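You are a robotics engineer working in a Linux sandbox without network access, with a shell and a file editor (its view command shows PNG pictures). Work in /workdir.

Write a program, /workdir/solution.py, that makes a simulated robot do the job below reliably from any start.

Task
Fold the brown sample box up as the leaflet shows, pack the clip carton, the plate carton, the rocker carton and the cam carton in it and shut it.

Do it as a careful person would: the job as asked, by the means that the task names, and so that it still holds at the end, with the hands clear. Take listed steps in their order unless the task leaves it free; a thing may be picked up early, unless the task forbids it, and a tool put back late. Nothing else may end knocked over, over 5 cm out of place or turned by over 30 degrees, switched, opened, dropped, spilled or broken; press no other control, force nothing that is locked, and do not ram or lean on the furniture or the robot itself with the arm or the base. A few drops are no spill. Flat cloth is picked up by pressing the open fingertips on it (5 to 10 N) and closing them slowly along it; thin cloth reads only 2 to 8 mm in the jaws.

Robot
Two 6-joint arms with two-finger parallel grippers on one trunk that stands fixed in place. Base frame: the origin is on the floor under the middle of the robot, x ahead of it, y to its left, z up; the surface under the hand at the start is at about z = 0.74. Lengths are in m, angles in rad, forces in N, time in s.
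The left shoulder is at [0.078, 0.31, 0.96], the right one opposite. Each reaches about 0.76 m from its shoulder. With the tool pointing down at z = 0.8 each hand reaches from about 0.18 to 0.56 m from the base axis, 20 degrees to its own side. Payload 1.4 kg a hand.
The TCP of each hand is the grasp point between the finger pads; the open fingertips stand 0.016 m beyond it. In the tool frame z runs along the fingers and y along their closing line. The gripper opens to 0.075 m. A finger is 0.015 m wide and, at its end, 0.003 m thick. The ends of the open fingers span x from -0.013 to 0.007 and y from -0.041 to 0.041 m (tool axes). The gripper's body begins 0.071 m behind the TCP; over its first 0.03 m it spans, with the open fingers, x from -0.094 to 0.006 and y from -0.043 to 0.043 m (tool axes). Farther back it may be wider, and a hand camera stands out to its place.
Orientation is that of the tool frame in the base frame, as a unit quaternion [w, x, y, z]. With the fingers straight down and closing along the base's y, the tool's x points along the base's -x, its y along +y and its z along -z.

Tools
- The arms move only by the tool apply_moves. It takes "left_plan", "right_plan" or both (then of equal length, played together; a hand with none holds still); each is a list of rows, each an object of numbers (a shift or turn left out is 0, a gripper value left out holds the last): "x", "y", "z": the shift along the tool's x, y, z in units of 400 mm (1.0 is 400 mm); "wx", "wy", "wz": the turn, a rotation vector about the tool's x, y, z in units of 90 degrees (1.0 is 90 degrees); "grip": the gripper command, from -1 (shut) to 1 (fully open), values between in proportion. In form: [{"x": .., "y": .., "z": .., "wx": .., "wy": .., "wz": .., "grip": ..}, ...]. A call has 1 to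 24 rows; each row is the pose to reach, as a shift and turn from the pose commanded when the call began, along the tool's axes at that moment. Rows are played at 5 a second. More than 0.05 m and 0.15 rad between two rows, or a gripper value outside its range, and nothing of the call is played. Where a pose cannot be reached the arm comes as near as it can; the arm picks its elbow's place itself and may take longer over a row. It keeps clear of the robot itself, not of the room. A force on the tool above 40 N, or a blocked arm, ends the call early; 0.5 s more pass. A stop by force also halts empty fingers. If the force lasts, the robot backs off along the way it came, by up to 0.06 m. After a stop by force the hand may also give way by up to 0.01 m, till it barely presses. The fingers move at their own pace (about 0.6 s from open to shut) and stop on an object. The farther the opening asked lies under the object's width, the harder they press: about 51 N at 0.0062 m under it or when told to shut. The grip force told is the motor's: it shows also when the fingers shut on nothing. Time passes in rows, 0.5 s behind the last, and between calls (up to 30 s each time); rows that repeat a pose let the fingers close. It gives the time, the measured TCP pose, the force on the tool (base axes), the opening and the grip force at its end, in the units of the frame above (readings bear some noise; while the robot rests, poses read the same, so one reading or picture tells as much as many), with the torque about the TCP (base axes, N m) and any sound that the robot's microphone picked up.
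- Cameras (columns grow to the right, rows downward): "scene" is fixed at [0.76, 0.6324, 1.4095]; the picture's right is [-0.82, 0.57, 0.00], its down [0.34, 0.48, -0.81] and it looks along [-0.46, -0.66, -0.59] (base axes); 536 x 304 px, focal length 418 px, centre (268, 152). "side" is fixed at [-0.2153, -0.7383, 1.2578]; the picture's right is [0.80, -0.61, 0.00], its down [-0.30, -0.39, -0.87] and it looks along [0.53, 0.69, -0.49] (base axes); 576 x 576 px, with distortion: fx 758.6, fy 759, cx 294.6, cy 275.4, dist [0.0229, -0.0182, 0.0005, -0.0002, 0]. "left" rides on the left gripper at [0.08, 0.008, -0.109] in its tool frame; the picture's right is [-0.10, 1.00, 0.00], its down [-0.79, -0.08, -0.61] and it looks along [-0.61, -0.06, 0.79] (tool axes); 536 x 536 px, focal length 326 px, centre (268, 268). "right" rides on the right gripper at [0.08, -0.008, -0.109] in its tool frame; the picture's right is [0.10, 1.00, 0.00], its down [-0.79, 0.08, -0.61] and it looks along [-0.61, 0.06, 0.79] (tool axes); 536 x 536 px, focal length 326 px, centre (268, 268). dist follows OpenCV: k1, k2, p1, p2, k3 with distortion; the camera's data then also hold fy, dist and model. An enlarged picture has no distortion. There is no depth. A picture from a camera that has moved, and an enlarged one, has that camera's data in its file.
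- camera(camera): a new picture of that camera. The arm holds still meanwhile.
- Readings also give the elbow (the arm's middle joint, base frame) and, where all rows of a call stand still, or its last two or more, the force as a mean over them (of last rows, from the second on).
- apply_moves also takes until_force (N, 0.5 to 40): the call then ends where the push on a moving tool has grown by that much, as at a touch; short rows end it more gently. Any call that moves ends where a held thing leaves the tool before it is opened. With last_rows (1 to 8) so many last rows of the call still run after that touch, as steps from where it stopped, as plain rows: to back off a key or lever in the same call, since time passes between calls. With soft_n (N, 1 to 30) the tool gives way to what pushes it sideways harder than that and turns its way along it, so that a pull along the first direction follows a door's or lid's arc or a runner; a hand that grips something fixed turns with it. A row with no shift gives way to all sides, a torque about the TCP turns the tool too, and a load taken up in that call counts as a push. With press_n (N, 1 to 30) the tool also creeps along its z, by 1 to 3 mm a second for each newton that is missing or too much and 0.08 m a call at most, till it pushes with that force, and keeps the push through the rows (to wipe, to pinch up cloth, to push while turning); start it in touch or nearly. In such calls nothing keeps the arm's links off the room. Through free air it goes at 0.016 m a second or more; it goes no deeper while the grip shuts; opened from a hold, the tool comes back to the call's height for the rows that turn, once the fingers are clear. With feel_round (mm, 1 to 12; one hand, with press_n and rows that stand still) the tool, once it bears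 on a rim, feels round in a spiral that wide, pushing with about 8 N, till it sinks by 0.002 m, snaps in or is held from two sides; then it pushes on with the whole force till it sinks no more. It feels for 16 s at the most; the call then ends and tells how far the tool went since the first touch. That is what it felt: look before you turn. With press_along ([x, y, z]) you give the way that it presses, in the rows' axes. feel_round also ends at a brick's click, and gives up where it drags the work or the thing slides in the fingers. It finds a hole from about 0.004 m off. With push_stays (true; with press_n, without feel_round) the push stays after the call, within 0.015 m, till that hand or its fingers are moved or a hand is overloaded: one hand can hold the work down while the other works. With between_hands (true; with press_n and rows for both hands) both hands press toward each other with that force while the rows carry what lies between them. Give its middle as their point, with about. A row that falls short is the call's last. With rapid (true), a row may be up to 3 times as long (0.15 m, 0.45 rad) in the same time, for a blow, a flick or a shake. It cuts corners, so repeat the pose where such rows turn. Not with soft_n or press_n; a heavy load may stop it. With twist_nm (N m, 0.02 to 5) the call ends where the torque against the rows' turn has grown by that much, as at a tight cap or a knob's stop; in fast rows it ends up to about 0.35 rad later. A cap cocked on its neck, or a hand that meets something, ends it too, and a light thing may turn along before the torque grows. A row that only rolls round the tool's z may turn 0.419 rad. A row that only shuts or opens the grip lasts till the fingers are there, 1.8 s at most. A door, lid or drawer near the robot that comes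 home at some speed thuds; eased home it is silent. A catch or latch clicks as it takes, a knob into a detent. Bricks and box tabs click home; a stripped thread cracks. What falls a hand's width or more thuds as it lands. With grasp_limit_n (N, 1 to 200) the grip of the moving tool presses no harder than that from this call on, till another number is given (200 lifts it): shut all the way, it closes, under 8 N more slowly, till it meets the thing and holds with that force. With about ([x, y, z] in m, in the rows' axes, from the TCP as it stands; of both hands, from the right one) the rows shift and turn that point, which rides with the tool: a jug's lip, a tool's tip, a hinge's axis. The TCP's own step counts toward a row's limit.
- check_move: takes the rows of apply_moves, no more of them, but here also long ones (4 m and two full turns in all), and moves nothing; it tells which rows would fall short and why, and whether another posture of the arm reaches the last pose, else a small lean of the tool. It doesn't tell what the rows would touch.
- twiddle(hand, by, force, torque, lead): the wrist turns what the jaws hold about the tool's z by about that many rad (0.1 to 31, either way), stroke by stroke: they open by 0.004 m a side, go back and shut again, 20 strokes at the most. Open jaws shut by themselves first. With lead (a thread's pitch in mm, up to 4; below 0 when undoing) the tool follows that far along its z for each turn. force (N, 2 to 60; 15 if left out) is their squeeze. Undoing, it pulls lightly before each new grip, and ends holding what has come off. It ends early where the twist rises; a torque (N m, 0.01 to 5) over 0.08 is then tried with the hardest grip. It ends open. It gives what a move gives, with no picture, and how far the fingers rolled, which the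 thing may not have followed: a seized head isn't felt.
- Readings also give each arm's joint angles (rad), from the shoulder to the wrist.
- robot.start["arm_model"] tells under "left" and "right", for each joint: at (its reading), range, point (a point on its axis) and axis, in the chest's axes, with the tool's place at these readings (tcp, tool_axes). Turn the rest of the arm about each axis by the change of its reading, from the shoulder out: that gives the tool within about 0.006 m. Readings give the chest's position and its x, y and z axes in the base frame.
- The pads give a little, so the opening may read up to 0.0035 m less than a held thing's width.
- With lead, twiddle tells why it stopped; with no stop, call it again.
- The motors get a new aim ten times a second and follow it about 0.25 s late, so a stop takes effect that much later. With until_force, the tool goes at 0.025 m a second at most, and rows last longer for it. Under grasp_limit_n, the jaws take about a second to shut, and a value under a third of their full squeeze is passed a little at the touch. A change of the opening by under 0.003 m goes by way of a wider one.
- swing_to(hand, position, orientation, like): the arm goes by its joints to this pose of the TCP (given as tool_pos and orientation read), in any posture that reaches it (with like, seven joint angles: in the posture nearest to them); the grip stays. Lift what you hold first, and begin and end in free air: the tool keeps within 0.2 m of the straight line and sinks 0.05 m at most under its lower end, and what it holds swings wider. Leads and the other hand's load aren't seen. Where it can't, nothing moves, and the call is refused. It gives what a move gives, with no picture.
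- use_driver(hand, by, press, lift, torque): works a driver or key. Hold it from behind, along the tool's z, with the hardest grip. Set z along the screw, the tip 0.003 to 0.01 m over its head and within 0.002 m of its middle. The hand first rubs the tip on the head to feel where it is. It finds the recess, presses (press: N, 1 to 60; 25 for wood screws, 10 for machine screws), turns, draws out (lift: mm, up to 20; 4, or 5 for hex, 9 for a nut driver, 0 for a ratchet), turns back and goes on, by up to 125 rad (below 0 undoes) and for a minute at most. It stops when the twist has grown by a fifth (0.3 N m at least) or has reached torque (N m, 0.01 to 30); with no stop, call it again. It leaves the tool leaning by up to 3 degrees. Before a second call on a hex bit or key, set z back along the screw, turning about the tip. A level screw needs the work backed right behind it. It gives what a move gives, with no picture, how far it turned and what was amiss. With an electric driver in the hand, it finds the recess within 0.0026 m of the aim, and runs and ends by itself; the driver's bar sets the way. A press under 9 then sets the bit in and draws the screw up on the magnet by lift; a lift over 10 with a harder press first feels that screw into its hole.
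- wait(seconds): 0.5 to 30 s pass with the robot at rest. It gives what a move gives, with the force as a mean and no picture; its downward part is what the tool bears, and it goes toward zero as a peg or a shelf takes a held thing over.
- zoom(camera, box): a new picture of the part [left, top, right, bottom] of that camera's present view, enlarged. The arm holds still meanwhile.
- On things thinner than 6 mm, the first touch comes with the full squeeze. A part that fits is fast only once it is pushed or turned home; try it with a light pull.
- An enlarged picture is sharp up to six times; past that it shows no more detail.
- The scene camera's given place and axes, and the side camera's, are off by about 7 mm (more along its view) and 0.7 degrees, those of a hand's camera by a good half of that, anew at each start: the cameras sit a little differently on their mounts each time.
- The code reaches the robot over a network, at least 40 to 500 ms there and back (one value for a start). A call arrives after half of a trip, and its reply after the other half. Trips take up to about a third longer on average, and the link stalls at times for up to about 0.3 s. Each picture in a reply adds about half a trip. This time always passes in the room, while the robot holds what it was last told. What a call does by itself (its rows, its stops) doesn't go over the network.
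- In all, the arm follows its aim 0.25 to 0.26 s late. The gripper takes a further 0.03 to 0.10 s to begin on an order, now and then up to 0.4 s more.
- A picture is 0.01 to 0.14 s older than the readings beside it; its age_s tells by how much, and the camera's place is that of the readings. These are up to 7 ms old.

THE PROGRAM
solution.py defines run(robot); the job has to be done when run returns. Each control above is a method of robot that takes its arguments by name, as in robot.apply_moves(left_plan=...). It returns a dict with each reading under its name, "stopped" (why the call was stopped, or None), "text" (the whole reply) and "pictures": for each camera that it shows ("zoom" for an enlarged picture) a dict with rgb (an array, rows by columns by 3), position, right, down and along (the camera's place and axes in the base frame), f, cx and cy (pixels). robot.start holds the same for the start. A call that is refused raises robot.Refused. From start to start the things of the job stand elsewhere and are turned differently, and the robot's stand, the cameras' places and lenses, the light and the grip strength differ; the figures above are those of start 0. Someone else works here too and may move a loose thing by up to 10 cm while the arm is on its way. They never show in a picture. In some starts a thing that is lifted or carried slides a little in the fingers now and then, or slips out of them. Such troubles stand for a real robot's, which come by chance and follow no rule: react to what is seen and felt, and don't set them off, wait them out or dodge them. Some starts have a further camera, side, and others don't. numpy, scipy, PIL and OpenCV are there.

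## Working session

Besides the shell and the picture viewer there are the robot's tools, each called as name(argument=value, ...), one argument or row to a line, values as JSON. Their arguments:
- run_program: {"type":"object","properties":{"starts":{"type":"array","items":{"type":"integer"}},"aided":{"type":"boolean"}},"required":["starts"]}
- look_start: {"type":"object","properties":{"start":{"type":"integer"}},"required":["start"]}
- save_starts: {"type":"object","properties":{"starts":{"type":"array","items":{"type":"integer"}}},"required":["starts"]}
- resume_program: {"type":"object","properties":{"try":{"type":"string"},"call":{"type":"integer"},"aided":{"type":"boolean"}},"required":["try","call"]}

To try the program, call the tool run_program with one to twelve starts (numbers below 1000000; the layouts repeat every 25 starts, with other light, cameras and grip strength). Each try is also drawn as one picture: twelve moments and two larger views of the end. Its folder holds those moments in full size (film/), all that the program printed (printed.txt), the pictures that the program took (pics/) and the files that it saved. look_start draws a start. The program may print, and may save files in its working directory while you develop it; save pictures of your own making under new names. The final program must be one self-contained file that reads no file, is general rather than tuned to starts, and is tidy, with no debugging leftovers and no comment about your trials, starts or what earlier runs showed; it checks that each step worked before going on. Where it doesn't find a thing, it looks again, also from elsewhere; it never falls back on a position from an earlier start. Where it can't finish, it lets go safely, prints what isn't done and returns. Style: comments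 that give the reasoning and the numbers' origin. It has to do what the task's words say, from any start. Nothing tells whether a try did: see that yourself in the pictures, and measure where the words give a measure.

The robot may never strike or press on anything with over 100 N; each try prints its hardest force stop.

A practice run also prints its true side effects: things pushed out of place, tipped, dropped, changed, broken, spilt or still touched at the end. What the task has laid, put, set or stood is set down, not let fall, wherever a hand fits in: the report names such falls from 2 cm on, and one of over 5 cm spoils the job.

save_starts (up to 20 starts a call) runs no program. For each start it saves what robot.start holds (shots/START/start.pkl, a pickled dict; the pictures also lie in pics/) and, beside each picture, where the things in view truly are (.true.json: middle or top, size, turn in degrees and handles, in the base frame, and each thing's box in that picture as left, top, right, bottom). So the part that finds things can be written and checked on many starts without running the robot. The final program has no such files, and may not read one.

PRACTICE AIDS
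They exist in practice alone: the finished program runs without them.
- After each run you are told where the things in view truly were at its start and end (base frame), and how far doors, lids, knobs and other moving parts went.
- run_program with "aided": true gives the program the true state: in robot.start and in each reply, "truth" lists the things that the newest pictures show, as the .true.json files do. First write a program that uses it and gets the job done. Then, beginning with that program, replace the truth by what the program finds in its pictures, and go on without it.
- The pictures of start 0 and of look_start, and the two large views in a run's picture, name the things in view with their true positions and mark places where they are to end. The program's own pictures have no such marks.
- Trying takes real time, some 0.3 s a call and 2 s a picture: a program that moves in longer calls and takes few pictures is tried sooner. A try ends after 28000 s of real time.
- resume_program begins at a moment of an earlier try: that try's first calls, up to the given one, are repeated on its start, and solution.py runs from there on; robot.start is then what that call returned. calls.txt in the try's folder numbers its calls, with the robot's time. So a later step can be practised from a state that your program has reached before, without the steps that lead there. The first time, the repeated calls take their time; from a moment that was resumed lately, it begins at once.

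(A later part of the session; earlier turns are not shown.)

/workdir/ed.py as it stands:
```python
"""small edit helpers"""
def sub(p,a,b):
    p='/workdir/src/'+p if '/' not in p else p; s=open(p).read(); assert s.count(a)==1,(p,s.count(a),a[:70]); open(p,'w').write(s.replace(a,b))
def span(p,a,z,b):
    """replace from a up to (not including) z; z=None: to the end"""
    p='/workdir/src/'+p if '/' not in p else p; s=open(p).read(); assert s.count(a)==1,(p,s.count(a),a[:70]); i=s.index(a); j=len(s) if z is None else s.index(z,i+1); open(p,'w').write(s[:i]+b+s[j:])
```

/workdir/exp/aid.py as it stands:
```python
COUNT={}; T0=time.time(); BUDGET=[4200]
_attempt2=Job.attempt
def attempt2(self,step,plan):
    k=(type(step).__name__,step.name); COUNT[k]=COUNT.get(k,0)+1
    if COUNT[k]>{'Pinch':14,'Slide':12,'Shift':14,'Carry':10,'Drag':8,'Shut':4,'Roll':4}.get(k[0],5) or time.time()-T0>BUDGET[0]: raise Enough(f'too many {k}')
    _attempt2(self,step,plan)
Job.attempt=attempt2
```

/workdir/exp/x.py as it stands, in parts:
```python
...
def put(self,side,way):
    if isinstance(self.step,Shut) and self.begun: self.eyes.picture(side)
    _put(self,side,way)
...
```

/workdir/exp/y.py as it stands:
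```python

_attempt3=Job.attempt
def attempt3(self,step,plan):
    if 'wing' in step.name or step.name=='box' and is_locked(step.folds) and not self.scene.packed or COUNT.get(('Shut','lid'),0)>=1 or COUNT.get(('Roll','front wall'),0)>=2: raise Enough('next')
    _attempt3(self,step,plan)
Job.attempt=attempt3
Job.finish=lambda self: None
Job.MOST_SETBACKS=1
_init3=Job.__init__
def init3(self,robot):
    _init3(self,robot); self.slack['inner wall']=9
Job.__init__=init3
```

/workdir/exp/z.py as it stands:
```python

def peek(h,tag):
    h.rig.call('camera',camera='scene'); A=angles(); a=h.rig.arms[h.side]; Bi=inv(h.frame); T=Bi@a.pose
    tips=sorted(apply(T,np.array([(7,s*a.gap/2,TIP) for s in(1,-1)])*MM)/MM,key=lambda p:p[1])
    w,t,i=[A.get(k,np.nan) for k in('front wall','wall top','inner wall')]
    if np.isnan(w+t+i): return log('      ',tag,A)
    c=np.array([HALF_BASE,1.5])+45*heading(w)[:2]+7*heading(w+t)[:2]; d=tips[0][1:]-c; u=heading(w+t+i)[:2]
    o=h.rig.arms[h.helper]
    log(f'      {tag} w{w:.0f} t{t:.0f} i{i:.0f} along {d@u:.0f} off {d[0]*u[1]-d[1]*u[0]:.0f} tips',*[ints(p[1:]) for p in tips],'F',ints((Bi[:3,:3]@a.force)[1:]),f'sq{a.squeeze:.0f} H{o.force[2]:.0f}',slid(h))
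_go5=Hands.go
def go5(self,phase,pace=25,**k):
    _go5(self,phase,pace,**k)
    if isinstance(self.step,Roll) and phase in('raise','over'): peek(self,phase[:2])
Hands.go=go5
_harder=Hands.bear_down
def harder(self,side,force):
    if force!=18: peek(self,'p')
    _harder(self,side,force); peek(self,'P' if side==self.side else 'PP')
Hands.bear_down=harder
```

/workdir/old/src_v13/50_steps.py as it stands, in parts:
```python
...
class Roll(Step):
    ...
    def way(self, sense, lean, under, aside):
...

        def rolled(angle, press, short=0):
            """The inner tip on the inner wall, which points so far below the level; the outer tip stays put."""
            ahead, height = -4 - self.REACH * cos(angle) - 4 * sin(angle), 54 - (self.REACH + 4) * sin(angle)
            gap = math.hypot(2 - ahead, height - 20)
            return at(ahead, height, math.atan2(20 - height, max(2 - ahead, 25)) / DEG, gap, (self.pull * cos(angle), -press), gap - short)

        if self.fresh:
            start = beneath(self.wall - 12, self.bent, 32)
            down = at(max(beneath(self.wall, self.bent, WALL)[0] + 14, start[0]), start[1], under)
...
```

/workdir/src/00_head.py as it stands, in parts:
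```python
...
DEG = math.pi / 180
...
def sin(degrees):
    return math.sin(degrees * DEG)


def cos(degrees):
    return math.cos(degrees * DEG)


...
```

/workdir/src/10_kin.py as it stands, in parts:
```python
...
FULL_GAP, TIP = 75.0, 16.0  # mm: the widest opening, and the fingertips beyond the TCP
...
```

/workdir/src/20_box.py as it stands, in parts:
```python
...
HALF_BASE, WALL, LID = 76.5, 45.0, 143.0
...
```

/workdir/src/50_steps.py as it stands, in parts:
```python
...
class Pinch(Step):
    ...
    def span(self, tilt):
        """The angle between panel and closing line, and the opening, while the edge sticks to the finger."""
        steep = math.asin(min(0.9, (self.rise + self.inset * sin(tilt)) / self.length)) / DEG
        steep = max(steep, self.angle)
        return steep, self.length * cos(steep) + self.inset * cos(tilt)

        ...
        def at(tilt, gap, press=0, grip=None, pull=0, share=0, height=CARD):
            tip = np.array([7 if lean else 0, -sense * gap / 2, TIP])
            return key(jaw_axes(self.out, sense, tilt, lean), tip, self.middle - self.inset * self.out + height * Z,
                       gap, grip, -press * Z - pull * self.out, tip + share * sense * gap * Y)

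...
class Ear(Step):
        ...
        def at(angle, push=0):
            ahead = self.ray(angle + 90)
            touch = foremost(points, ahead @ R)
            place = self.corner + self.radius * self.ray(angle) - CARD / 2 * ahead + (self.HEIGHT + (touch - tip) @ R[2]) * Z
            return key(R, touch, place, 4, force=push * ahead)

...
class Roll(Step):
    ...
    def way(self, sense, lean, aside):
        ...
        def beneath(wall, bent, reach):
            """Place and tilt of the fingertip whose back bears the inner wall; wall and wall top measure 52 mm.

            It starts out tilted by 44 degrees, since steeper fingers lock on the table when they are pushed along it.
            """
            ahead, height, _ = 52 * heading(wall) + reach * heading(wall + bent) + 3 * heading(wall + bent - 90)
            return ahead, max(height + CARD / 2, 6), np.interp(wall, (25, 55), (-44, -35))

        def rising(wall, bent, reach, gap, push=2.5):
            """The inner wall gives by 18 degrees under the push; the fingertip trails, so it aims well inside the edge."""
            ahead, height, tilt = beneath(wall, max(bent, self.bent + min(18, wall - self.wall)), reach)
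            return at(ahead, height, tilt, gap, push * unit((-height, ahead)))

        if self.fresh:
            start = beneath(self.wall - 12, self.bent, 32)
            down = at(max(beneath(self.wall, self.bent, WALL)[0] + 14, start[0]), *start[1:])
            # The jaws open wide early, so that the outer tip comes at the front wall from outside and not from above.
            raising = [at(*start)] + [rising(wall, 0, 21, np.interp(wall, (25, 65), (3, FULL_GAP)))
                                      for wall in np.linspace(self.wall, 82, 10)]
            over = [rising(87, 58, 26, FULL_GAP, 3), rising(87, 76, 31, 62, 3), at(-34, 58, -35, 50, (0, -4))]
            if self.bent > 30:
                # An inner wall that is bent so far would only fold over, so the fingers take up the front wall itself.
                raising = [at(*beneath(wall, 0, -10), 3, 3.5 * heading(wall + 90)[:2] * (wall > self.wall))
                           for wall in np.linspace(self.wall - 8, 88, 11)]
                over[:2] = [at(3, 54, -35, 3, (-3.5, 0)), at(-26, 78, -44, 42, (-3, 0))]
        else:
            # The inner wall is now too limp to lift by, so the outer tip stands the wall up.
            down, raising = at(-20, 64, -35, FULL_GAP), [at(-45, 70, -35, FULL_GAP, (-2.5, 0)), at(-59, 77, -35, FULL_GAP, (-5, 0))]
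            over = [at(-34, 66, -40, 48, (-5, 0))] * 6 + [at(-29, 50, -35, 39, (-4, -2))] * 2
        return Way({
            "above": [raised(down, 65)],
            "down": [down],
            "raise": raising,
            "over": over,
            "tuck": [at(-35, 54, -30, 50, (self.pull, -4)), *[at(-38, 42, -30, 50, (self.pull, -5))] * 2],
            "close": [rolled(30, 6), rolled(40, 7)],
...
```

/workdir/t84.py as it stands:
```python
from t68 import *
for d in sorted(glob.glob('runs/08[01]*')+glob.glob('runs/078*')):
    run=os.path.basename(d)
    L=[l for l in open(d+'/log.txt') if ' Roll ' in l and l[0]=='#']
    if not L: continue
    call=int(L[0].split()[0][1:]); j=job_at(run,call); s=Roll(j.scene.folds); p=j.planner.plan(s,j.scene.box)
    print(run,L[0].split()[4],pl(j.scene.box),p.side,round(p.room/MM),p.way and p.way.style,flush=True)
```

```bash
cd /workdir && cat > e_tmp.py <<'E'
from ed import *
sub('src/50_steps.py','''        if self.fresh:
            start = beneath''','''        def rolled(angle, press, short=0):
            """The inner tip on the inner wall, which points so far below the level; the outer tip stays put."""
            ahead, height = -4 - self.REACH * cos(angle) - 4 * sin(angle), 54 - (self.REACH + 4) * sin(angle)
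            gap = math.hypot(2 - ahead, height - 20)
            return at(ahead, height, math.atan2(20 - height, max(2 - ahead, 25)) / DEG, gap, (self.pull * cos(angle), -press), gap - short)

        if self.fresh:
            start = beneath''')
E
python3 e_tmp.py; diff old/src_v13/50_steps.py src/50_steps.py | head -70; python3 t84.py
```

```text
190c190
<         ways = self.ways((1, -1), (5, 15, 28), (-35, -25), (48, 20, -35))
---
>         ways = self.ways((1, -1), (5, 15, 28), (48, 20, -35))
206c206
<     def way(self, sense, lean, under, aside):
---
>     def way(self, sense, lean, aside):
212c212,215
<             """Where the fingertip is when its back bears the inner wall; wall and wall top measure 52 mm."""
---
>             """Place and tilt of the fingertip whose back bears the inner wall; wall and wall top measure 52 mm.
> 
>             It starts out tilted by 44 degrees, since steeper fingers lock on the table when they are pushed along it.
>             """
214c217
<             return ahead, max(height + CARD / 2, 4)
---
>             return ahead, max(height + CARD / 2, 6), np.interp(wall, (25, 55), (-44, -35))
218,219c221,222
<             ahead, height = beneath(wall, max(bent, self.bent + min(18, wall - self.wall)), reach)
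<             return at(ahead, height, under, gap, push * unit((-height, ahead)))
---
>             ahead, height, tilt = beneath(wall, max(bent, self.bent + min(18, wall - self.wall)), reach)
>             return at(ahead, height, tilt, gap, push * unit((-height, ahead)))
229c232
<             down = at(max(beneath(self.wall, self.bent, WALL)[0] + 14, start[0]), start[1], under)
---
>             down = at(max(beneath(self.wall, self.bent, WALL)[0] + 14, start[0]), *start[1:])
231,233c234,241
<             raising = [at(*start, under)] + [rising(wall, 0, 21, np.interp(wall, (25, 65), (3, FULL_GAP)))
<                                              for wall in np.linspace(self.wall, 82, 10)]
<             over = [rising(87, 58, 26, FULL_GAP, 3), rising(87, 76, 31, 62, 3), at(-34, 58, under, 50, (0, -4))]
---
>             raising = [at(*start)] + [rising(wall, 0, 21, np.interp(wall, (25, 65), (3, FULL_GAP)))
>                                       for wall in np.linspace(self.wall, 82, 10)]
>             over = [rising(87, 58, 26, FULL_GAP, 3), rising(87, 76, 31, 62, 3), at(-34, 58, -35, 50, (0, -4))]
>             if self.bent > 30:
>                 # An inner wall that is bent so far would only fold over, so the fingers take up the front wall itself.
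>                 raising = [at(*beneath(wall, 0, -10), 3, 3.5 * heading(wall + 90)[:2] * (wall > self.wall))
>                            for wall in np.linspace(self.wall - 8, 88, 11)]
>                 over[:2] = [at(3, 54, -35, 3, (-3.5, 0)), at(-26, 78, -44, 42, (-3, 0))]
251c259
<         }, abs(lean - 15) * 2e-4 + (under + 35) * 3e-4)
---
>         }, abs(lean - 15) * 2e-4)
516a525,557
> 
> 
> class Nudge(Step):
>     """Push a packed carton off a wall. The jaws straddle the wall, so that it guides a finger down into the gap, and open."""
> 
>     def __init__(self, folds, name, source, wall):
>         self.out, self.thickness = PANELS[wall].out, 10 if wall == "front wall" else CARD
>         corners = apply(source, CARTON_CORNERS) / MM
>         self.target = pose(p=(PACKING_SPACE[wall] - 10 - (corners @ self.out).max()) * MM * self.out) @ source
>         # Pushed toward its outermost corner, a carton that lies askew turns back.
>         spot = np.clip((corners.mean(0) + foremost(corners / 3, self.out) * 3) / 2, -40, 40) * (1 - abs(self.out) - Z)
>         self.place = spot + (HALF_BASE + (CARD - self.thickness) / 2) * self.out
>         super().__init__(name, folds, {}, self.ways((1, -1), (0, 12, 25, 35)))
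> 
>     def way(self, sense, lean):
>         def at(height, play):
>             return key(R, (0, 0, TIP), self.place + height * Z, self.thickness + play)
> 
>         R = jaw_axes(self.out, sense, 0, lean)
>         fingers = (finger_points(R, 0, WALL - 13) - (0, 0, TIP)) @ R.T + self.place
>         into_corner = max(abs(fingers @ np.cross(Z, self.out)).max() - 66, 0)
>         return Way({
>             "above": [at(95, 24)],
078_start263 l8 398,-178,0 left 8 (1, 28, 48)
078_start267 l7 361,-92,-30 left 7 (1, 28, 20)
078_start269 l12 325,-27,-48 left 12 (1, 28, 48)
078_start270 l12 360,-57,-39 left 12 (1, 28, 48)
078_start272 l12 362,-28,-30 left 12 (1, 28, 48)
078_start275 l12 383,-83,-39 left 9 (1, 28, 48)
078_start276 l12 361,-57,-39 left 12 (1, 28, 48)
078_start277 l13 382,-208,-20 left 13 (1, 28, 48)
078_start280 l12 318,-146,-49 left 12 (1, 28, 48)
078_start284 l12 361,-143,-30 left 12 (1, 28, 48)
078_start285 l12 360,-57,-39 left 12 (1, 28, 48)
078_start298 l7 389,-184,-1 left 9 (1, 28, 20)
080_start411 l11 399,-116,-19 left 11 (1, 28, 48)
080_start412 l9 341,33,-39 left 9 (1, 28, 48)
080_start413 l8 399,-171,-1 left 8 (1, 28, 48)
080_start414 l13 353,-89,-30 left 13 (1, 28, 48)
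080_start416 l14 341,-89,-40 left 14 (1, 28, 48)
080_start417 l8 358,-89,-29 left 8 (1, 28, 20)
080_start419 l12 362,-57,-39 left 12 (1, 28, 48)
080_start421 l11 384,-179,-30 left 12 (1, 28, 48)
081_start437 l11 362,64,-39 left 11 (1, 28, 48)
081_start438 l12 407,-181,1 left 12 (1, 28, 48)
081_start439 l11 381,-51,-22 left 11 (1, 28, 48)
081_start440 l12 380,-1,-30 left 12 (1, 28, 48)
081_start441 l12 376,0,-30 left 12 (1, 28, 48)
081_start442 l12 417,-121,-29 left 12 (1, 28, 48)
081_start443 l9 356,-33,-21 left 9 (1, 28, 20)
081_start444 l12 380,-32,-59 None -1000 None
081_start445 l7 380,2,-29 left 7 (1, 28, 48)
081_start447 l11 385,5,-29 left 11 (1, 28, 48)
081_start448 l9 389,-174,2 left 9 (1, 28, 20)
081_start449 l12 400,-209,-9 left 12 (1, 28, 48)
```

```bash
cd /workdir && ./mk.sh src/*.py exp/dev.py exp/aid.py exp/state.py exp/x.py exp/z.py exp/y.py
```

```text
(no output)
```

resume_program(
  try="081_start438",
  call=483,
  aided=true,
)

```text
start 438: the program ran to its end; ended at 1133 s after 75 calls; force stops 0; side effects: none; picture: runs/085_start438/film.png
truly, at the start (base frame, m): brown sample box middle [0.391, -0.2, 0.741], turned -177.0 degrees; clip carton middle [0.417, 0.218, 0.75], turned -76.0 degrees; brown sample box inside top [0.391, -0.201, 0.743], turned -177.0 degrees; plate carton middle [0.458, 0.067, 0.75], turned 16.0 degrees; rocker carton middle [0.572, 0.124, 0.75], turned -51.0 degrees; cam carton middle [0.33, 0.174, 0.75], turned -157.0 degrees; brown sample box right front ear middle [0.286, -0.104, 0.741], turned to -0.0 degrees (shut 90.0, open 0.0); brown sample box right side middle [0.292, -0.205, 0.741], turned to 0.0 degrees (shut 90.0, open 0.0); brown sample box front wall middle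 [0.385, -0.101, 0.741], turned to -0.0 degrees (shut 90.0, open 0.0); brown sample box wall top middle [0.384, -0.075, 0.741], turned to 0.0 degrees (shut 90.0, open 0.0); brown sample box inner wall middle [0.382, -0.049, 0.741], turned to 0.0 degrees (shut 90.0, open 0.0); brown sample box right back ear middle [0.298, -0.304, 0.741], turned to 0.0 degrees (shut 90.0, open 0.0); cap nut middle [0.365, 0.35, 0.748], turned -90.0 degrees; brown sample box left front ear middle [0.484, -0.092, 0.741], turned to -0.0 degrees (shut 90.0, open 0.0); brown sample box back wall middle [0.397, -0.299, 0.741], turned to -0.0 degrees (shut 90.0, open 0.0); brown sample box left side middle [0.49, -0.194, 0.741], turned to 0.0 degrees (shut 90.0, open 0.0)
truly, at the end (base frame, m): brown sample box middle [0.406, -0.184, 0.741], turned -178.0 degrees; clip carton middle [0.417, 0.218, 0.75], turned -76.0 degrees; brown sample box inside top [0.406, -0.186, 0.743], turned -178.0 degrees; plate carton middle [0.493, 0.175, 0.75], turned 1.0 degrees; rocker carton middle [0.572, 0.124, 0.75], turned -51.0 degrees; cam carton middle [0.33, 0.174, 0.75], turned -157.0 degrees; brown sample box right back ear middle [0.353, -0.257, 0.768], turned to 94.2 degrees (shut 90.0, open 0.0); brown sample box right side middle [0.325, -0.187, 0.764], turned to 79.1 degrees (shut 90.0, open 0.0); brown sample box right front ear middle [0.35, -0.111, 0.769], turned to 86.4 degrees (shut 90.0, open 0.0); brown sample box back wall middle [0.41, -0.283, 0.742], turned to 0.0 degrees (shut 90.0, open 0.0); brown sample box inner wall middle [0.402, -0.095, 0.803], turned to 18.7 degrees (shut 90.0, open 0.0); brown sample box left back ear middle [0.464, -0.253, 0.768], turned to 93.7 degrees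 (shut 90.0, open 0.0); brown sample box right lid wing middle [0.324, -0.384, 0.742], turned to 0.3 degrees (shut 90.0, open 0.0); brown sample box wall top middle [0.402, -0.082, 0.781], turned to 52.3 degrees (shut 90.0, open 0.0); brown sample box front wall middle [0.402, -0.094, 0.76], turned to 53.3 degrees (shut 90.0, open 0.0); brown sample box left side middle [0.486, -0.181, 0.764], turned to 78.9 degrees (shut 90.0, open 0.0)
truly, parts that move: brown sample box right front ear turns from 90 (shut) to 0 (open) degrees: -0 at the start, -0 to 119.4 on the way, 86.4 at the end; brown sample box right side turns from 90 (shut) to 0 (open) degrees: 0 at the start, 0 to 91.6 on the way, 79.1 at the end; brown sample box front wall turns from 90 (shut) to 0 (open) degrees: -0 at the start, -0 to 94 on the way, 53.3 at the end; brown sample box wall top turns from 90 (shut) to 0 (open) degrees: 0 at the start, 0 to 91.6 on the way, 52.3 at the end; brown sample box inner wall turns from 90 (shut) to 0 (open) degrees: 0 at the start, 0 to 37.2 on the way, 18.7 at the end; brown sample box right back ear turns from 90 (shut) to 0 (open) degrees: 0 at the start, 0 to 94.3 on the way, 94.2 at the end; brown sample box left front ear turns from 90 (shut) to 0 (open) degrees: -0 at the start, -0 to 120.5 on the way, 93.2 at the end; brown sample box back wall turns from 90 (shut) to 0 (open) degrees: -0 at the start, -0 to 0.2 on the way, 0 at the end
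Setback at the front wall: the front wall is not in the jaws
Setback at the front wall: the fingers did not get to their place (over)
```

resume_program(
  try="081_start438",
  call=552,
  aided=true,
)

```text
start 438: the program ran to its end; ended at 1310 s after 87 calls; force stops 2, the hardest at 40 N; side effects: none; picture: runs/086_start438/film.png
truly, at the start (base frame, m): brown sample box middle [0.391, -0.2, 0.741], turned -177.0 degrees; clip carton middle [0.417, 0.218, 0.75], turned -76.0 degrees; brown sample box inside top [0.391, -0.201, 0.743], turned -177.0 degrees; plate carton middle [0.458, 0.067, 0.75], turned 16.0 degrees; rocker carton middle [0.572, 0.124, 0.75], turned -51.0 degrees; cam carton middle [0.33, 0.174, 0.75], turned -157.0 degrees; brown sample box right front ear middle [0.286, -0.104, 0.741], turned to -0.0 degrees (shut 90.0, open 0.0); brown sample box right side middle [0.292, -0.205, 0.741], turned to 0.0 degrees (shut 90.0, open 0.0); brown sample box front wall middle [0.385, -0.101, 0.741], turned to -0.0 degrees (shut 90.0, open 0.0); brown sample box wall top middle [0.384, -0.075, 0.741], turned to 0.0 degrees (shut 90.0, open 0.0); brown sample box inner wall middle [0.382, -0.049, 0.741], turned to 0.0 degrees (shut 90.0, open 0.0); brown sample box right back ear middle [0.298, -0.304, 0.741], turned to 0.0 degrees (shut 90.0, open 0.0); cap nut middle [0.365, 0.35, 0.748], turned -90.0 degrees; brown sample box left front ear middle [0.484, -0.092, 0.741], turned to -0.0 degrees (shut 90.0, open 0.0); brown sample box back wall middle [0.397, -0.299, 0.741], turned to -0.0 degrees (shut 90.0, open 0.0); brown sample box left side middle [0.49, -0.194, 0.741], turned to 0.0 degrees (shut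 90.0, open 0.0)
truly, at the end (base frame, m): brown sample box middle [0.395, -0.186, 0.742], turned -179.0 degrees; clip carton middle [0.417, 0.218, 0.75], turned -76.0 degrees; brown sample box inside top [0.395, -0.188, 0.743], turned -179.0 degrees; plate carton middle [0.493, 0.175, 0.75], turned 1.0 degrees; rocker carton middle [0.572, 0.124, 0.75], turned -51.0 degrees; cam carton middle [0.33, 0.174, 0.75], turned -157.0 degrees; brown sample box right back ear middle [0.345, -0.259, 0.764], turned to 94.2 degrees (shut 90.0, open 0.0); brown sample box right side middle [0.318, -0.188, 0.764], turned to 89.4 degrees (shut 90.0, open 0.0); brown sample box back wall middle [0.397, -0.285, 0.742], turned to -0.0 degrees (shut 90.0, open 0.0); brown sample box wall top middle [0.393, -0.113, 0.787], turned to 89.6 degrees (shut 90.0, open 0.0); brown sample box right front ear middle [0.345, -0.114, 0.764], turned to 89.6 degrees (shut 90.0, open 0.0); brown sample box left back ear middle [0.448, -0.257, 0.764], turned to 93.6 degrees (shut 90.0, open 0.0); brown sample box inner wall middle [0.394, -0.117, 0.764], turned to 89.5 degrees (shut 90.0, open 0.0); brown sample box front wall middle [0.393, -0.109, 0.764], turned to 89.4 degrees (shut 90.0, open 0.0); brown sample box right lid wing middle [0.31, -0.384, 0.742], turned to 0.4 degrees (shut 90.0, open 0.0); brown sample box left side middle [0.472, -0.185, 0.764], turned to 89.4 degrees (shut 90.0, open 0.0)
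truly, parts that move: brown sample box right front ear turns from 90 (shut) to 0 (open) degrees: -0 at the start, -0 to 161.2 on the way, 89.6 at the end; brown sample box right side turns from 90 (shut) to 0 (open) degrees: 0 at the start, 0 to 92.1 on the way, 89.4 at the end; brown sample box front wall turns from 90 (shut) to 0 (open) degrees: -0 at the start, -0 to 91.1 on the way, 89.4 at the end; brown sample box wall top turns from 90 (shut) to 0 (open) degrees: 0 at the start, 0 to 90.3 on the way, 89.6 at the end; brown sample box inner wall turns from 90 (shut) to 0 (open) degrees: 0 at the start, 0 to 115.4 on the way, 89.5 at the end; brown sample box right back ear turns from 90 (shut) to 0 (open) degrees: 0 at the start, 0 to 94.3 on the way, 94.2 at the end; brown sample box left front ear turns from 90 (shut) to 0 (open) degrees: -0 at the start, -0 to 106.1 on the way, 89.6 at the end; brown sample box back wall turns from 90 (shut) to 0 (open) degrees: -0 at the start, -0.2 to 3.8 on the way, -0 at the end
Setback at the front wall: stopped in row 8 (left hand): the force on the tool passed its limit at 40 N (the readings are from after the stop); the commanded pose is now the measured one
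```

```bash
cd /workdir; for d in $(ls -d runs/* | tail -2); do echo $d; cut -c1-200 $d/log.txt | head -60; done
```

```text
runs/085_start438
box 407,-181,1 {clip: 425,223,99, plate: 496,173,2, rocker: 577,121,-50, cam: 332,173,22}
#486 Roll front wall l12 cam -160 lean 51>127 x-49 | cam -137 lean 32>-60 x6 cam 90 lean 18>-33 x66 
    down: err 0,0,2 gap 4/3 sq 0 F -1,1,2 
    raise: err 2,-5,9 gap 73/75 sq 0 F -1,3,1 
      ra w81 t26 i7 along 30 off 5 tips 74,82 132,38 F 3,1 sq0 H16 
    over: err 3,4,2 gap 50/50 sq 1 F 0,2,5 
      ov w94 t56 i12 along 23 off 3 tips 46,60 88,32 F 2,5 sq1 H17 
    tuck: err 2,7,13 gap 50/50 sq 0 F -4,8,13 {Rfront ear: 116, Rside: 81, inner wall: 16, Lfront ear: 116, front wall: 94, wall top: 60} 
    close: err 3,4,24 gap 38/37 sq 0 F -4,5,17 {Lside: 82, wall top: 62} 
    tuck: err 5,7,10 gap 50/50 sq 1 F -3,5,11 {Rfront ear: 118, Rside: 83, Lfront ear: 118, wall top: 66} 
    close: err 3,3,22 gap 38/37 sq 0 F -4,6,17 {inner wall: 18, Lside: 84} 
    tuck: err 5,8,7 gap 50/50 sq 0 F -2,4,11 {Rside: 85, front wall: 92, wall top: 70} 
    close: err 5,4,16 gap 37/37 sq 0 F -2,4,14 {Rside: 90, Lside: 90, Lfront ear: 120, wall top: 77} 
    push: err 6,-2,24 gap 32/27 sq 21 F -2,2,15 
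    shut: err 8,-14,31 gap 0/12 sq 44 F -2,2,14 {Rfront ear: 101, inner wall: 14, Lside: 92, Lfront ear: 113, front wall: 90, wall top: 85} 
    push: err 7,4,26 gap 24/27 sq 2 F -1,2,16 
    shut: err 8,-18,30 gap 0/12 sq 44 F -3,3,15 {Rfront ear: 90, inner wall: 27, Lside: 90, Lfront ear: 91, front wall: 73} 
    push: err 7,-13,25 gap 23/27 sq 0 F -2,-2,13 
    shut: err 8,-16,28 gap 0/12 sq 44 F -1,1,14 {inner wall: 32, front wall: 78, wall top: 83} 
    held: err 9,-16,21 gap 0/10 sq 43 F 0,-3,9 
    held: err 9,-16,21 gap 0/10 sq 43 F 0,-2,8 
  SETBACK held the front wall is not in the jaws
    look 2: [0.0, 0.0] [0.4 0.6 0.1] [(55, (0.7)), (13, (4.8)), (63, (4.5))]
  => 405,-187,2 {front wall: 55, inner wall: 63, Lfront ear: 88, Rfront ear: 89} TRUE {inner wall: 19, wall top: 52}
#533 Roll front wall l13 cam -162 lean 46>130 x-49 | cam -137 lean 32>-60 x6 cam 90 lean 18>-33 x66 
    down: err 0,0,4 gap 4/3 sq 0 F 1,0,1 
    raise: err 5,-19,22 gap 4/3 sq 0 F 0,1,0 
      ra w81 t57 i19 along 22 off 7 tips 62,66 65,63 F 1,0 sq0 H17 
    over: err 2,-18,30 gap 50/50 sq 0 F 0,-3,7 
      ov w73 t72 i26 along 65 off 30 tips 24,88 63,55 F -3,7 sq0 H16 
  SETBACK over the fingers did not get to their place (over)
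    look 2: [0.0, 0.0] [0.4 0.6 0.1] [(54, (0.8)), (18, (4.7)), (59, (4.4))]
  => 405,-187,2 {wall top: 18, inner wall: 59, Lfront ear: 93} TRUE {inner wall: 19, wall top: 52}
GAVE UP next
end 1132s real 105s calls 558
runs/086_start438
box 404,-183,1 {clip: 425,223,99, plate: 496,173,2, rocker: 577,121,-50, cam: 332,173,22}
#555 Roll front wall l13 cam -160 lean 51>127 x-49 | cam -137 lean 32>-60 x6 cam 90 lean 18>-33 x66 
    down: err -2,-1,1 gap 4/3 sq 0 F -1,1,3 
  NOTE stopped in row 8 (Lhand): the force on the tool passed its limit at 40 N (the readings are from after the stop); the commanded pose is now the measured one
  SETBACK raise stopped in row 8 (Lhand): the force on the tool passed its limit at 40 N (the readings
    look 2: [0.0, 0.0] [0.4 0.5 0.1] [(10, (0.7)), (40, (4.6)), (5, (4.9))]
  => 401,-203,4 {front wall: 10, wall top: 40} 
#577 Shift box r43 cam 90 lean 10>-0 x84 | to 400,-180,0
    down: err 2,1,3 gap 32/32 sq 0 F 4,1,0 
    grip: err 0,0,-1 gap 2/3 sq 24 F 1,1,0 
    leave: err -2,0,-4 gap 32/32 sq 0 F -1,0,0 
    look 2: [0.0, 0.0] [0.4 0.5 0.1] []
  => 399,-182,1 {} 
#595 Roll front wall l10 cam -160 lean 51>127 x-49 | cam -137 lean 32>-60 x6 cam 90 lean 18>-33 x66 
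    down: err -1,1,2 gap 3/3 sq 0 F -1,0,2 
    raise: err 2,8,-2 gap 2/3 sq 0 F -1,4,0 
      ra w77 t41 i5 along -12 off -1 tips 89,41 91,40 F 4,0 sq0 H16 
    over: err -1,0,2 gap 50/50 sq 2 F -1,3,4 
      ov w83 t71 i11 along 35 off 2 tips 42,60 83,31 F 3,4 sq2 H17 box -1,-4,1
    tuck: err 1,2,2 gap 50/50 sq 2 F 1,-1,6 {Rside: 91, Rfront ear: 105, Lside: 91, Lfront ear: 106, front wall: 84, wall top: 90, inner wall: 14} box -1,-4,1
    close: err 0,1,13 gap 42/37 sq 6 F -2,2,12 {wall top: 87, inner wall: 21} box -1,-4,1
    push: err 1,-4,13 gap 32/27 sq 21 F 0,-1,11 
    shut: err 0,-1,13 gap 11/12 sq 57 F -4,8,11 {Rfront ear: 90, Lfront ear: 90, front wall: 91, wall top: 64, inner wall: 115} box -1,-4,1
    push: err -6,12,-14 gap 23/27 sq 1 F 2,-2,3 
    shut: err -6,-1,-2 gap 12/12 sq 53 F -5,9,8 {Rside: 88, back wall: 3, Lside: 88, wall top: 68, inner wall: 112} box -1,-4,1
    held: err -4,-3,-13 gap 9/10 sq 21 F 0,-2,1 
    held: err -4,-3,-13 gap 9/10 sq 13 F 0,-1,0 
  NOTE heard: click, click
    eased: err -1,1,-3 gap 15/15 sq 0 F 1,-2,0 
    open: err 0,1,-3 gap 75/75 sq 0 F 1,-2,-1 
    leave: err -1,-2,-3 gap 75/75 sq 0 F 2,-4,-1 
    look 2: [0.0, 0.0] [0.4 0.5 0.1] [(90, (0.6)), (90, (0.0)), (90, (0.0))]
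  => 395,-190,1 {front wall: 90, wall top: 90, inner wall: 90, Lside: 91, Lfront ear: 90, Rside: 88, Rfront ear: 90} 
GAVE UP next
end 1309s real 142s calls 639
```

```bash
cd /workdir && for d in runs/07[6-8]* runs/08[01]*; do [ -f $d/log.txt ] && awk -v d=${d#runs/} '/^#[0-9]+ Roll/{r++} r==1&&/ ra w/{a=$2" "$3" "$4" "$6} r==1&&/ ov w/{o=$2" "$3" "$4" "$6" tip "$10} r==1&&/ close: err/{c=c" "$3} END{if(o)print d,a,"|",o,"|",c,"rolls",r}' $d/log.txt; done | sort -k10 -n | cut -c1-150
```

```text
077_start256 w25 t31 i4 24 | w29 t33 i5 -18 tip 66,33 |  rolls 2
078_start272 w74 t34 i10 27 | w94 t48 i14 20 tip 49,59 |  1,4,21 2,4,19 2,4,15 rolls 1
077_start264 w76 t35 i11 27 | w93 t50 i17 21 tip 49,59 |  2,5,17 2,8,-3 rolls 1
081_start437 w72 t37 i9 26 | w94 t53 i13 21 tip 48,58 |  -1,5,22 0,5,21 0,4,16 rolls 2
081_start440 w80 t17 i22 25 | w94 t34 i32 21 tip 48,58 |  2,5,21 2,5,16 0,12,-8 rolls 1
078_start269 w72 t35 i11 27 | w92 t35 i23 22 tip 51,62 |  1,2,8 rolls 1
078_start270 w74 t18 i30 28 | w94 t30 i37 23 tip 47,60 |  2,4,24 2,3,20 4,8,2 rolls 1
078_start276 w72 t38 i10 28 | w93 t49 i17 23 tip 47,57 |  1,4,17 -1,6,-4 rolls 1
080_start417 w74 t34 i8 29 | w93 t48 i12 23 tip 48,60 |  1,3,20 2,2,12 rolls 1
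081_start447 w72 t34 i13 29 | w94 t48 i17 23 tip 47,58 |  1,4,18 2,5,15 0,10,-6 rolls 1
077_start253 w70 t38 i9 30 | w93 t50 i14 24 tip 46,58 |  0,1,14 -1,7,-7 rolls 1
077_start261 w75 t17 i24 27 | w93 t30 i34 24 tip 48,61 |  3,5,22 4,6,19 6,8,5 rolls 1
080_start416 w68 t39 i12 32 | w92 t42 i21 24 tip 47,60 |  1,1,2 rolls 1
081_start445 w71 t35 i12 31 | w92 t38 i25 24 tip 48,60 |  1,1,2 rolls 2
076_start241 w73 t30 i17 29 | w93 t45 i22 25 tip 45,60 |  3,3,21 3,5,17 -2,8,-6 rolls 3
077_start260 w72 t37 i12 30 | w92 t40 i20 25 tip 48,63 |  0,2,3 rolls 4
077_start266 w66 t46 i12 32 | w92 t42 i23 25 tip 47,60 |  -1,3,-1 rolls 1
077_start271 w72 t33 i8 31 | w93 t49 i13 25 tip 45,60 |  -1,1,17 0,1,7 rolls 1
077_start274 w72 t24 i21 33 | w94 t34 i28 25 tip 46,61 |  3,1,21 4,1,18 5,5,10 rolls 1
078_start267 w69 t46 i10 31 | w92 t49 i13 25 tip 47,62 |  2,3,16 1,9,-4 rolls 1
080_start419 w66 t43 i12 33 | w92 t39 i21 25 tip 47,62 |  -3,2,2 rolls 1
081_start444 w66 t50 i12 30 | w93 t52 i13 25 tip 45,58 |  -2,1,14 -2,8,-6 rolls 1
076_start227 w70 t34 i10 33 | w92 t40 i16 26 tip 46,62 |  3,-1,5 rolls 1
076_start234 w68 t43 i11 32 | w92 t46 i15 26 tip 46,64 |  4,8,-3 rolls 2
078_start277 w70 t35 i9 34 | w92 t46 i13 26 tip 45,61 |  2,3,16 -2,11,-11 rolls 1
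080_start411 w73 t31 i14 32 | w93 t44 i18 26 tip 44,60 |  2,3,17 2,3,12 rolls 1
081_start442 w67 t43 i12 35 | w93 t46 i14 26 tip 46,64 |  2,0,19 2,9,-5 rolls 1
081_start443 w68 t38 i12 31 | w92 t43 i19 26 tip 46,62 |  4,2,4 rolls 1
076_start215 w72 t36 i15 30 | w92 t39 i31 27 tip 46,63 |  5,3,6 rolls 1
076_start230 w68 t45 i11 36 | w92 t42 i18 27 tip 47,65 |  -3,5,-9 rolls 1
076_start232 w66 t39 i11 35 | w92 t38 i16 27 tip 46,63 |  2,2,12 rolls 1
077_start254 w65 t41 i14 35 | w92 t44 i16 27 tip 44,61 |  2,4,-3 rolls 1
077_start268 w67 t42 i19 33 | w92 t40 i27 27 tip 45,63 |  1,6,-3 rolls 1
078_start285 w66 t42 i10 33 | w92 t41 i22 27 tip 45,61 |  -6,0,-4 rolls 1
080_start414 w67 t42 i10 33 | w92 t41 i16 27 tip 45,62 |  1,6,-2 rolls 1
076_start225 w63 t48 i11 35 | w92 t48 i17 28 tip 43,61 |  -7,5,-11 rolls 1
077_start262 w61 t51 i12 34 | w93 t53 i14 28 tip 43,60 |  0,-1,14 -2,7,-7 rolls 2
081_start441 w63 t48 i13 35 | w93 t49 i15 28 tip 43,61 |  2,0,16 -1,7,-7 rolls 1
081_start449 w72 t25 i20 34 | w93 t35 i28 28 tip 44,62 |  3,2,19 5,1,17 0,14,-12 rolls 1
076_start223 w68 t40 i9 37 | w92 t44 i13 29 tip 44,63 |  -1,9,-10 rolls 1
076_start226 w66 t40 i14 35 | w92 t40 i18 29 tip 44,63 |  1,0,1 rolls 1
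077_start258 w67 t39 i10 36 | w92 t41 i15 29 tip 45,64 |  2,2,4 rolls 1
078_start275 w60 t56 i13 36 | w91 t56 i14 29 tip 43,61 |  -1,-2,7 rolls 1
078_start284 w67 t40 i11 35 | w92 t39 i16 29 tip 44,64 |  1,3,2 rolls 1
081_start439 w65 t46 i12 35 | w92 t49 i16 29 tip 43,62 |  1,7,-3 rolls 1
076_start235 w64 t43 i12 35 | w91 t51 i16 30 tip 41,59 |  -4,3,-6 rolls 1
076_start249 w69 t22 i25 35 | w91 t24 i32 30 tip 43,63 |  2,-1,9 rolls 3
080_start412 w60 t50 i16 34 | w92 t53 i18 30 tip 42,61 |  1,-1,15 -3,7,-6 rolls 1
080_start413 w64 t44 i10 38 | w92 t46 i15 30 tip 42,63 |  5,1,14 -5,8,-9 rolls 1
078_start280 w60 t49 i14 39 | w92 t50 i14 31 tip 42,63 |  2,-2,6 rolls 1
078_start298 w67 t41 i10 37 | w92 t44 i16 31 tip 42,64 |  -2,10,-15 rolls 1
081_start448 w68 t39 i10 36 | w92 t42 i17 31 tip 42,63 |  1,5,-3 rolls 1
080_start421 w61 t44 i13 38 | w86 t44 i17 34 tip 43,64 |  2,2,1 rolls 1
```

```bash
cd /workdir && cat > e_tmp.py <<'E'
from ed import *
sub('src/50_steps.py','''max(bent, self.bent + min(18, wall - self.wall)), reach)''','''max(bent, self.bent + min(18, wall - self.wall)) * (reach > 0), reach)''')
span('src/50_steps.py','''        if self.fresh:
            start = beneath''','''        else:
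            # The inner wall is now too limp''','''        if self.fresh:
            if self.bent < 30:
                # The jaws open wide early, so that the outer tip comes at the front wall from outside and not from above.
                start = beneath(self.wall - 12, self.bent, 32)
                raising = [rising(wall, 0, 24, np.interp(wall, (25, 65), (3, FULL_GAP))) for wall in np.linspace(self.wall, 82, 10)]
                over = [rising(87, 58, 33, FULL_GAP, 3), rising(87, 76, 37, 64, 3)]
            else:
                # An inner wall that is bent so far would only fold over, so the fingers take up the front wall itself.
                start = beneath(self.wall - 20, 0, 8)
                raising = [rising(wall, 0, np.interp(wall, (12, 40), (8, -10)), 3, 3.5) for wall in np.linspace(self.wall, 88, 10)]
                over = [at(3, 54, -35, 3, (-3.5, 0)), at(-26, 78, -44, 42, (-3, 0))]
            down = at(max(beneath(self.wall, self.bent, WALL)[0] + 14, start[0]), *start[1:])
            raising, over = [at(*start), *raising], [*over, at(-36, 58, -35, 50, (0, -4))]
''')
E
python3 e_tmp.py; sed -i 's/COUNT.get((.Roll.,.front wall.),0)>=2/COUNT.get(("Roll","front wall"),0)>=1/' exp/y.py; ./mk.sh src/*.py exp/dev.py exp/aid.py exp/state.py exp/x.py exp/z.py exp/y.py
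```

```text
(no output)
```

resume_program(
  try="081_start438",
  call=552,
  aided=true,
)

```text
start 438: the program ran to its end; ended at 1171 s after 25 calls; force stops 1, the hardest at 40 N; side effects: none; picture: runs/087_start438/film.png
truly, at the start (base frame, m): brown sample box middle [0.391, -0.2, 0.741], turned -177.0 degrees; clip carton middle [0.417, 0.218, 0.75], turned -76.0 degrees; brown sample box inside top [0.391, -0.201, 0.743], turned -177.0 degrees; plate carton middle [0.458, 0.067, 0.75], turned 16.0 degrees; rocker carton middle [0.572, 0.124, 0.75], turned -51.0 degrees; cam carton middle [0.33, 0.174, 0.75], turned -157.0 degrees; brown sample box right front ear middle [0.286, -0.104, 0.741], turned to -0.0 degrees (shut 90.0, open 0.0); brown sample box right side middle [0.292, -0.205, 0.741], turned to 0.0 degrees (shut 90.0, open 0.0); brown sample box front wall middle [0.385, -0.101, 0.741], turned to -0.0 degrees (shut 90.0, open 0.0); brown sample box wall top middle [0.384, -0.075, 0.741], turned to 0.0 degrees (shut 90.0, open 0.0); brown sample box inner wall middle [0.382, -0.049, 0.741], turned to 0.0 degrees (shut 90.0, open 0.0); brown sample box right back ear middle [0.298, -0.304, 0.741], turned to 0.0 degrees (shut 90.0, open 0.0); cap nut middle [0.365, 0.35, 0.748], turned -90.0 degrees; brown sample box left front ear middle [0.484, -0.092, 0.741], turned to -0.0 degrees (shut 90.0, open 0.0); brown sample box back wall middle [0.397, -0.299, 0.741], turned to -0.0 degrees (shut 90.0, open 0.0); brown sample box left side middle [0.49, -0.194, 0.741], turned to 0.0 degrees (shut 90.0, open 0.0)
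truly, at the end (base frame, m): brown sample box middle [0.405, -0.181, 0.741], turned -178.0 degrees; clip carton middle [0.417, 0.218, 0.75], turned -76.0 degrees; brown sample box inside top [0.405, -0.183, 0.743], turned -178.0 degrees; plate carton middle [0.493, 0.175, 0.75], turned 1.0 degrees; rocker carton middle [0.572, 0.124, 0.75], turned -51.0 degrees; cam carton middle [0.33, 0.174, 0.75], turned -157.0 degrees; brown sample box right back ear middle [0.351, -0.254, 0.768], turned to 94.2 degrees (shut 90.0, open 0.0); brown sample box right side middle [0.324, -0.183, 0.764], turned to 79.1 degrees (shut 90.0, open 0.0); brown sample box right front ear middle [0.35, -0.111, 0.769], turned to 93.1 degrees (shut 90.0, open 0.0); brown sample box back wall middle [0.407, -0.28, 0.742], turned to 0.0 degrees (shut 90.0, open 0.0); brown sample box left back ear middle [0.463, -0.251, 0.768], turned to 93.7 degrees (shut 90.0, open 0.0); brown sample box right lid wing middle [0.321, -0.38, 0.742], turned to 0.3 degrees (shut 90.0, open 0.0); brown sample box left side middle [0.486, -0.179, 0.764], turned to 78.7 degrees (shut 90.0, open 0.0); brown sample box lid middle [0.41, -0.374, 0.742], turned to -0.0 degrees (shut 90.0, open 0.0); brown sample box left front ear middle [0.456, -0.108, 0.769], turned to 93.0 degrees (shut 90.0, open 0.0); brown sample box front wall middle [0.402, -0.082, 0.744], turned to 7.6 degrees (shut 90.0, open 0.0)
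truly, parts that move: brown sample box right front ear turns from 90 (shut) to 0 (open) degrees: -0 at the start, -0 to 93.1 on the way, 93.1 at the end; brown sample box right side turns from 90 (shut) to 0 (open) degrees: 0 at the start, 0 to 79.2 on the way, 79.1 at the end; brown sample box front wall turns from 90 (shut) to 0 (open) degrees: -0 at the start, -0 to 7.6 on the way, 7.6 at the end; brown sample box wall top turns from 90 (shut) to 0 (open) degrees: 0 at the start, 0 to 38.2 on the way, 38.2 at the end; brown sample box inner wall turns from 90 (shut) to 0 (open) degrees: 0 at the start, 0 to 4.1 on the way, 4.1 at the end; brown sample box right back ear turns from 90 (shut) to 0 (open) degrees: 0 at the start, 0 to 94.2 on the way, 94.2 at the end; brown sample box left front ear turns from 90 (shut) to 0 (open) degrees: -0 at the start, -0 to 93.1 on the way, 93 at the end; brown sample box back wall turns from 90 (shut) to 0 (open) degrees: -0 at the start, -0 to 0.1 on the way, 0 at the end
Setback at the front wall: stopped in row 4 (left hand): the force on the tool passed its limit at 40 N (the readings are from after the stop); the commanded pose is now the measured one
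```

resume_program(
  try="081_start438",
  call=483,
  aided=true,
)

```text
start 438: the program ran to its end; ended at 1091 s after 52 calls; force stops 0; side effects: none; picture: runs/088_start438/film.png
truly, at the start (base frame, m): brown sample box middle [0.391, -0.2, 0.741], turned -177.0 degrees; clip carton middle [0.417, 0.218, 0.75], turned -76.0 degrees; brown sample box inside top [0.391, -0.201, 0.743], turned -177.0 degrees; plate carton middle [0.458, 0.067, 0.75], turned 16.0 degrees; rocker carton middle [0.572, 0.124, 0.75], turned -51.0 degrees; cam carton middle [0.33, 0.174, 0.75], turned -157.0 degrees; brown sample box right front ear middle [0.286, -0.104, 0.741], turned to -0.0 degrees (shut 90.0, open 0.0); brown sample box right side middle [0.292, -0.205, 0.741], turned to 0.0 degrees (shut 90.0, open 0.0); brown sample box front wall middle [0.385, -0.101, 0.741], turned to -0.0 degrees (shut 90.0, open 0.0); brown sample box wall top middle [0.384, -0.075, 0.741], turned to 0.0 degrees (shut 90.0, open 0.0); brown sample box inner wall middle [0.382, -0.049, 0.741], turned to 0.0 degrees (shut 90.0, open 0.0); brown sample box right back ear middle [0.298, -0.304, 0.741], turned to 0.0 degrees (shut 90.0, open 0.0); cap nut middle [0.365, 0.35, 0.748], turned -90.0 degrees; brown sample box left front ear middle [0.484, -0.092, 0.741], turned to -0.0 degrees (shut 90.0, open 0.0); brown sample box back wall middle [0.397, -0.299, 0.741], turned to -0.0 degrees (shut 90.0, open 0.0); brown sample box left side middle [0.49, -0.194, 0.741], turned to 0.0 degrees (shut 90.0, open 0.0)
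truly, at the end (base frame, m): brown sample box middle [0.399, -0.181, 0.742], turned -179.0 degrees; clip carton middle [0.417, 0.218, 0.75], turned -76.0 degrees; brown sample box inside top [0.399, -0.183, 0.743], turned -179.0 degrees; plate carton middle [0.493, 0.175, 0.75], turned 1.0 degrees; rocker carton middle [0.572, 0.124, 0.75], turned -51.0 degrees; cam carton middle [0.33, 0.174, 0.75], turned -157.0 degrees; brown sample box right back ear middle [0.35, -0.254, 0.764], turned to 94.2 degrees (shut 90.0, open 0.0); brown sample box right side middle [0.322, -0.183, 0.764], turned to 89.2 degrees (shut 90.0, open 0.0); brown sample box back wall middle [0.402, -0.28, 0.742], turned to -0.0 degrees (shut 90.0, open 0.0); brown sample box wall top middle [0.397, -0.108, 0.787], turned to 88.8 degrees (shut 90.0, open 0.0); brown sample box left back ear middle [0.452, -0.251, 0.764], turned to 93.7 degrees (shut 90.0, open 0.0); brown sample box right front ear middle [0.349, -0.109, 0.764], turned to 89.6 degrees (shut 90.0, open 0.0); brown sample box inner wall middle [0.397, -0.112, 0.764], turned to 90.3 degrees (shut 90.0, open 0.0); brown sample box front wall middle [0.397, -0.104, 0.764], turned to 89.4 degrees (shut 90.0, open 0.0); brown sample box right lid wing middle [0.315, -0.38, 0.742], turned to 0.3 degrees (shut 90.0, open 0.0); brown sample box left side middle [0.476, -0.179, 0.764], turned to 89.2 degrees (shut 90.0, open 0.0)
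truly, parts that move: brown sample box right front ear turns from 90 (shut) to 0 (open) degrees: -0 at the start, -0 to 113.3 on the way, 89.6 at the end; brown sample box right side turns from 90 (shut) to 0 (open) degrees: 0 at the start, 0 to 90.7 on the way, 89.2 at the end; brown sample box front wall turns from 90 (shut) to 0 (open) degrees: -0 at the start, -0 to 93.8 on the way, 89.4 at the end; brown sample box wall top turns from 90 (shut) to 0 (open) degrees: 0 at the start, 0 to 89.4 on the way, 88.8 at the end; brown sample box inner wall turns from 90 (shut) to 0 (open) degrees: 0 at the start, 0 to 113.3 on the way, 90.3 at the end; brown sample box right back ear turns from 90 (shut) to 0 (open) degrees: 0 at the start, 0 to 94.3 on the way, 94.2 at the end; brown sample box left front ear turns from 90 (shut) to 0 (open) degrees: -0 at the start, -0 to 114.1 on the way, 89.6 at the end; brown sample box back wall turns from 90 (shut) to 0 (open) degrees: -0 at the start, -0 to 4.4 on the way, -0 at the end
```

resume_program(
  try="081_start448",
  call=1029,
  aided=true,
)

```text
start 448: the program ran to its end; ended at 1609 s after 89 calls; force stops 0; side effects: none; picture: runs/089_start448/film.png
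truly, at the start (base frame, m): brown sample box middle [0.364, -0.167, 0.741], turned 155.0 degrees; clip carton middle [0.591, 0.182, 0.75], turned -170.0 degrees; brown sample box inside top [0.363, -0.169, 0.743], turned 155.0 degrees; plate carton middle [0.33, 0.15, 0.75], turned -35.0 degrees; rocker carton middle [0.427, 0.077, 0.75], turned 82.0 degrees; cam carton middle [0.351, 0.243, 0.75], turned -81.0 degrees; brown sample box right side middle [0.274, -0.125, 0.741], turned to 0.0 degrees (shut 90.0, open 0.0); brown sample box right front ear middle [0.318, -0.033, 0.741], turned to -0.0 degrees (shut 90.0, open 0.0); brown sample box front wall middle [0.406, -0.078, 0.741], turned to -0.0 degrees (shut 90.0, open 0.0); brown sample box right back ear middle [0.233, -0.214, 0.741], turned to 0.0 degrees (shut 90.0, open 0.0); brown sample box wall top middle [0.417, -0.054, 0.741], turned to -0.0 degrees (shut 90.0, open 0.0); brown sample box back wall middle [0.322, -0.257, 0.741], turned to -0.0 degrees (shut 90.0, open 0.0); brown sample box inner wall middle [0.428, -0.031, 0.741], turned to 0.0 degrees (shut 90.0, open 0.0); brown sample box left side middle [0.454, -0.21, 0.741], turned to -0.0 degrees (shut 90.0, open 0.0); brown sample box left front ear middle [0.497, -0.118, 0.741], turned to -0.0 degrees (shut 90.0, open 0.0); rocker middle [0.455, 0.353, 0.747], turned -84.0 degrees
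truly, at the end (base frame, m): brown sample box middle [0.345, -0.153, 0.741], turned -166.0 degrees; clip carton middle [0.326, -0.186, 0.753], turned -165.0 degrees; brown sample box inside top [0.346, -0.155, 0.743], turned -166.0 degrees; plate carton middle [0.364, -0.125, 0.753], turned -166.0 degrees; rocker carton middle [0.305, -0.135, 0.753], turned 14.0 degrees; cam carton middle [0.382, -0.183, 0.753], turned -165.0 degrees; brown sample box right back ear middle [0.313, -0.237, 0.764], turned to 90.4 degrees (shut 90.0, open 0.0); brown sample box back wall middle [0.364, -0.229, 0.764], turned to 87.9 degrees (shut 90.0, open 0.0); brown sample box right lid wing middle [0.276, -0.175, 0.768], turned to 89.5 degrees (shut 90.0, open 0.0); brown sample box right side middle [0.271, -0.172, 0.764], turned to 89.2 degrees (shut 90.0, open 0.0); brown sample box lid middle [0.347, -0.16, 0.786], turned to 92.8 degrees (shut 90.0, open 0.0); brown sample box wall top middle [0.328, -0.082, 0.787], turned to 86.6 degrees (shut 90.0, open 0.0); brown sample box left back ear middle [0.413, -0.212, 0.764], turned to 90.4 degrees (shut 90.0, open 0.0); brown sample box left front ear middle [0.374, -0.071, 0.764], turned to 89.6 degrees (shut 90.0, open 0.0); brown sample box front wall middle [0.327, -0.079, 0.764], turned to 89.3 degrees (shut 90.0, open 0.0); brown sample box lid flap middle [0.329, -0.09, 0.767], turned to 86.9 degrees (shut 90.0, open 0.0)
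truly, parts that move: brown sample box right side turns from 90 (shut) to 0 (open) degrees: 0 at the start, 0 to 107.3 on the way, 89.2 at the end; brown sample box right front ear turns from 90 (shut) to 0 (open) degrees: -0 at the start, -0.2 to 158.5 on the way, 89.6 at the end; brown sample box front wall turns from 90 (shut) to 0 (open) degrees: -0 at the start, -0.1 to 91.8 on the way, 89.3 at the end; brown sample box right back ear turns from 90 (shut) to 0 (open) degrees: 0 at the start, -0.2 to 172 on the way, 90.4 at the end; brown sample box wall top turns from 90 (shut) to 0 (open) degrees: -0 at the start, -0.1 to 89.8 on the way, 86.6 at the end; brown sample box back wall turns from 90 (shut) to 0 (open) degrees: -0 at the start, -0.4 to 87.9 on the way, 87.9 at the end; brown sample box inner wall turns from 90 (shut) to 0 (open) degrees: 0 at the start, 0 to 122.5 on the way, 92.5 at the end; brown sample box left side turns from 90 (shut) to 0 (open) degrees: -0 at the start, -0 to 108.2 on the way, 89.2 at the end
```

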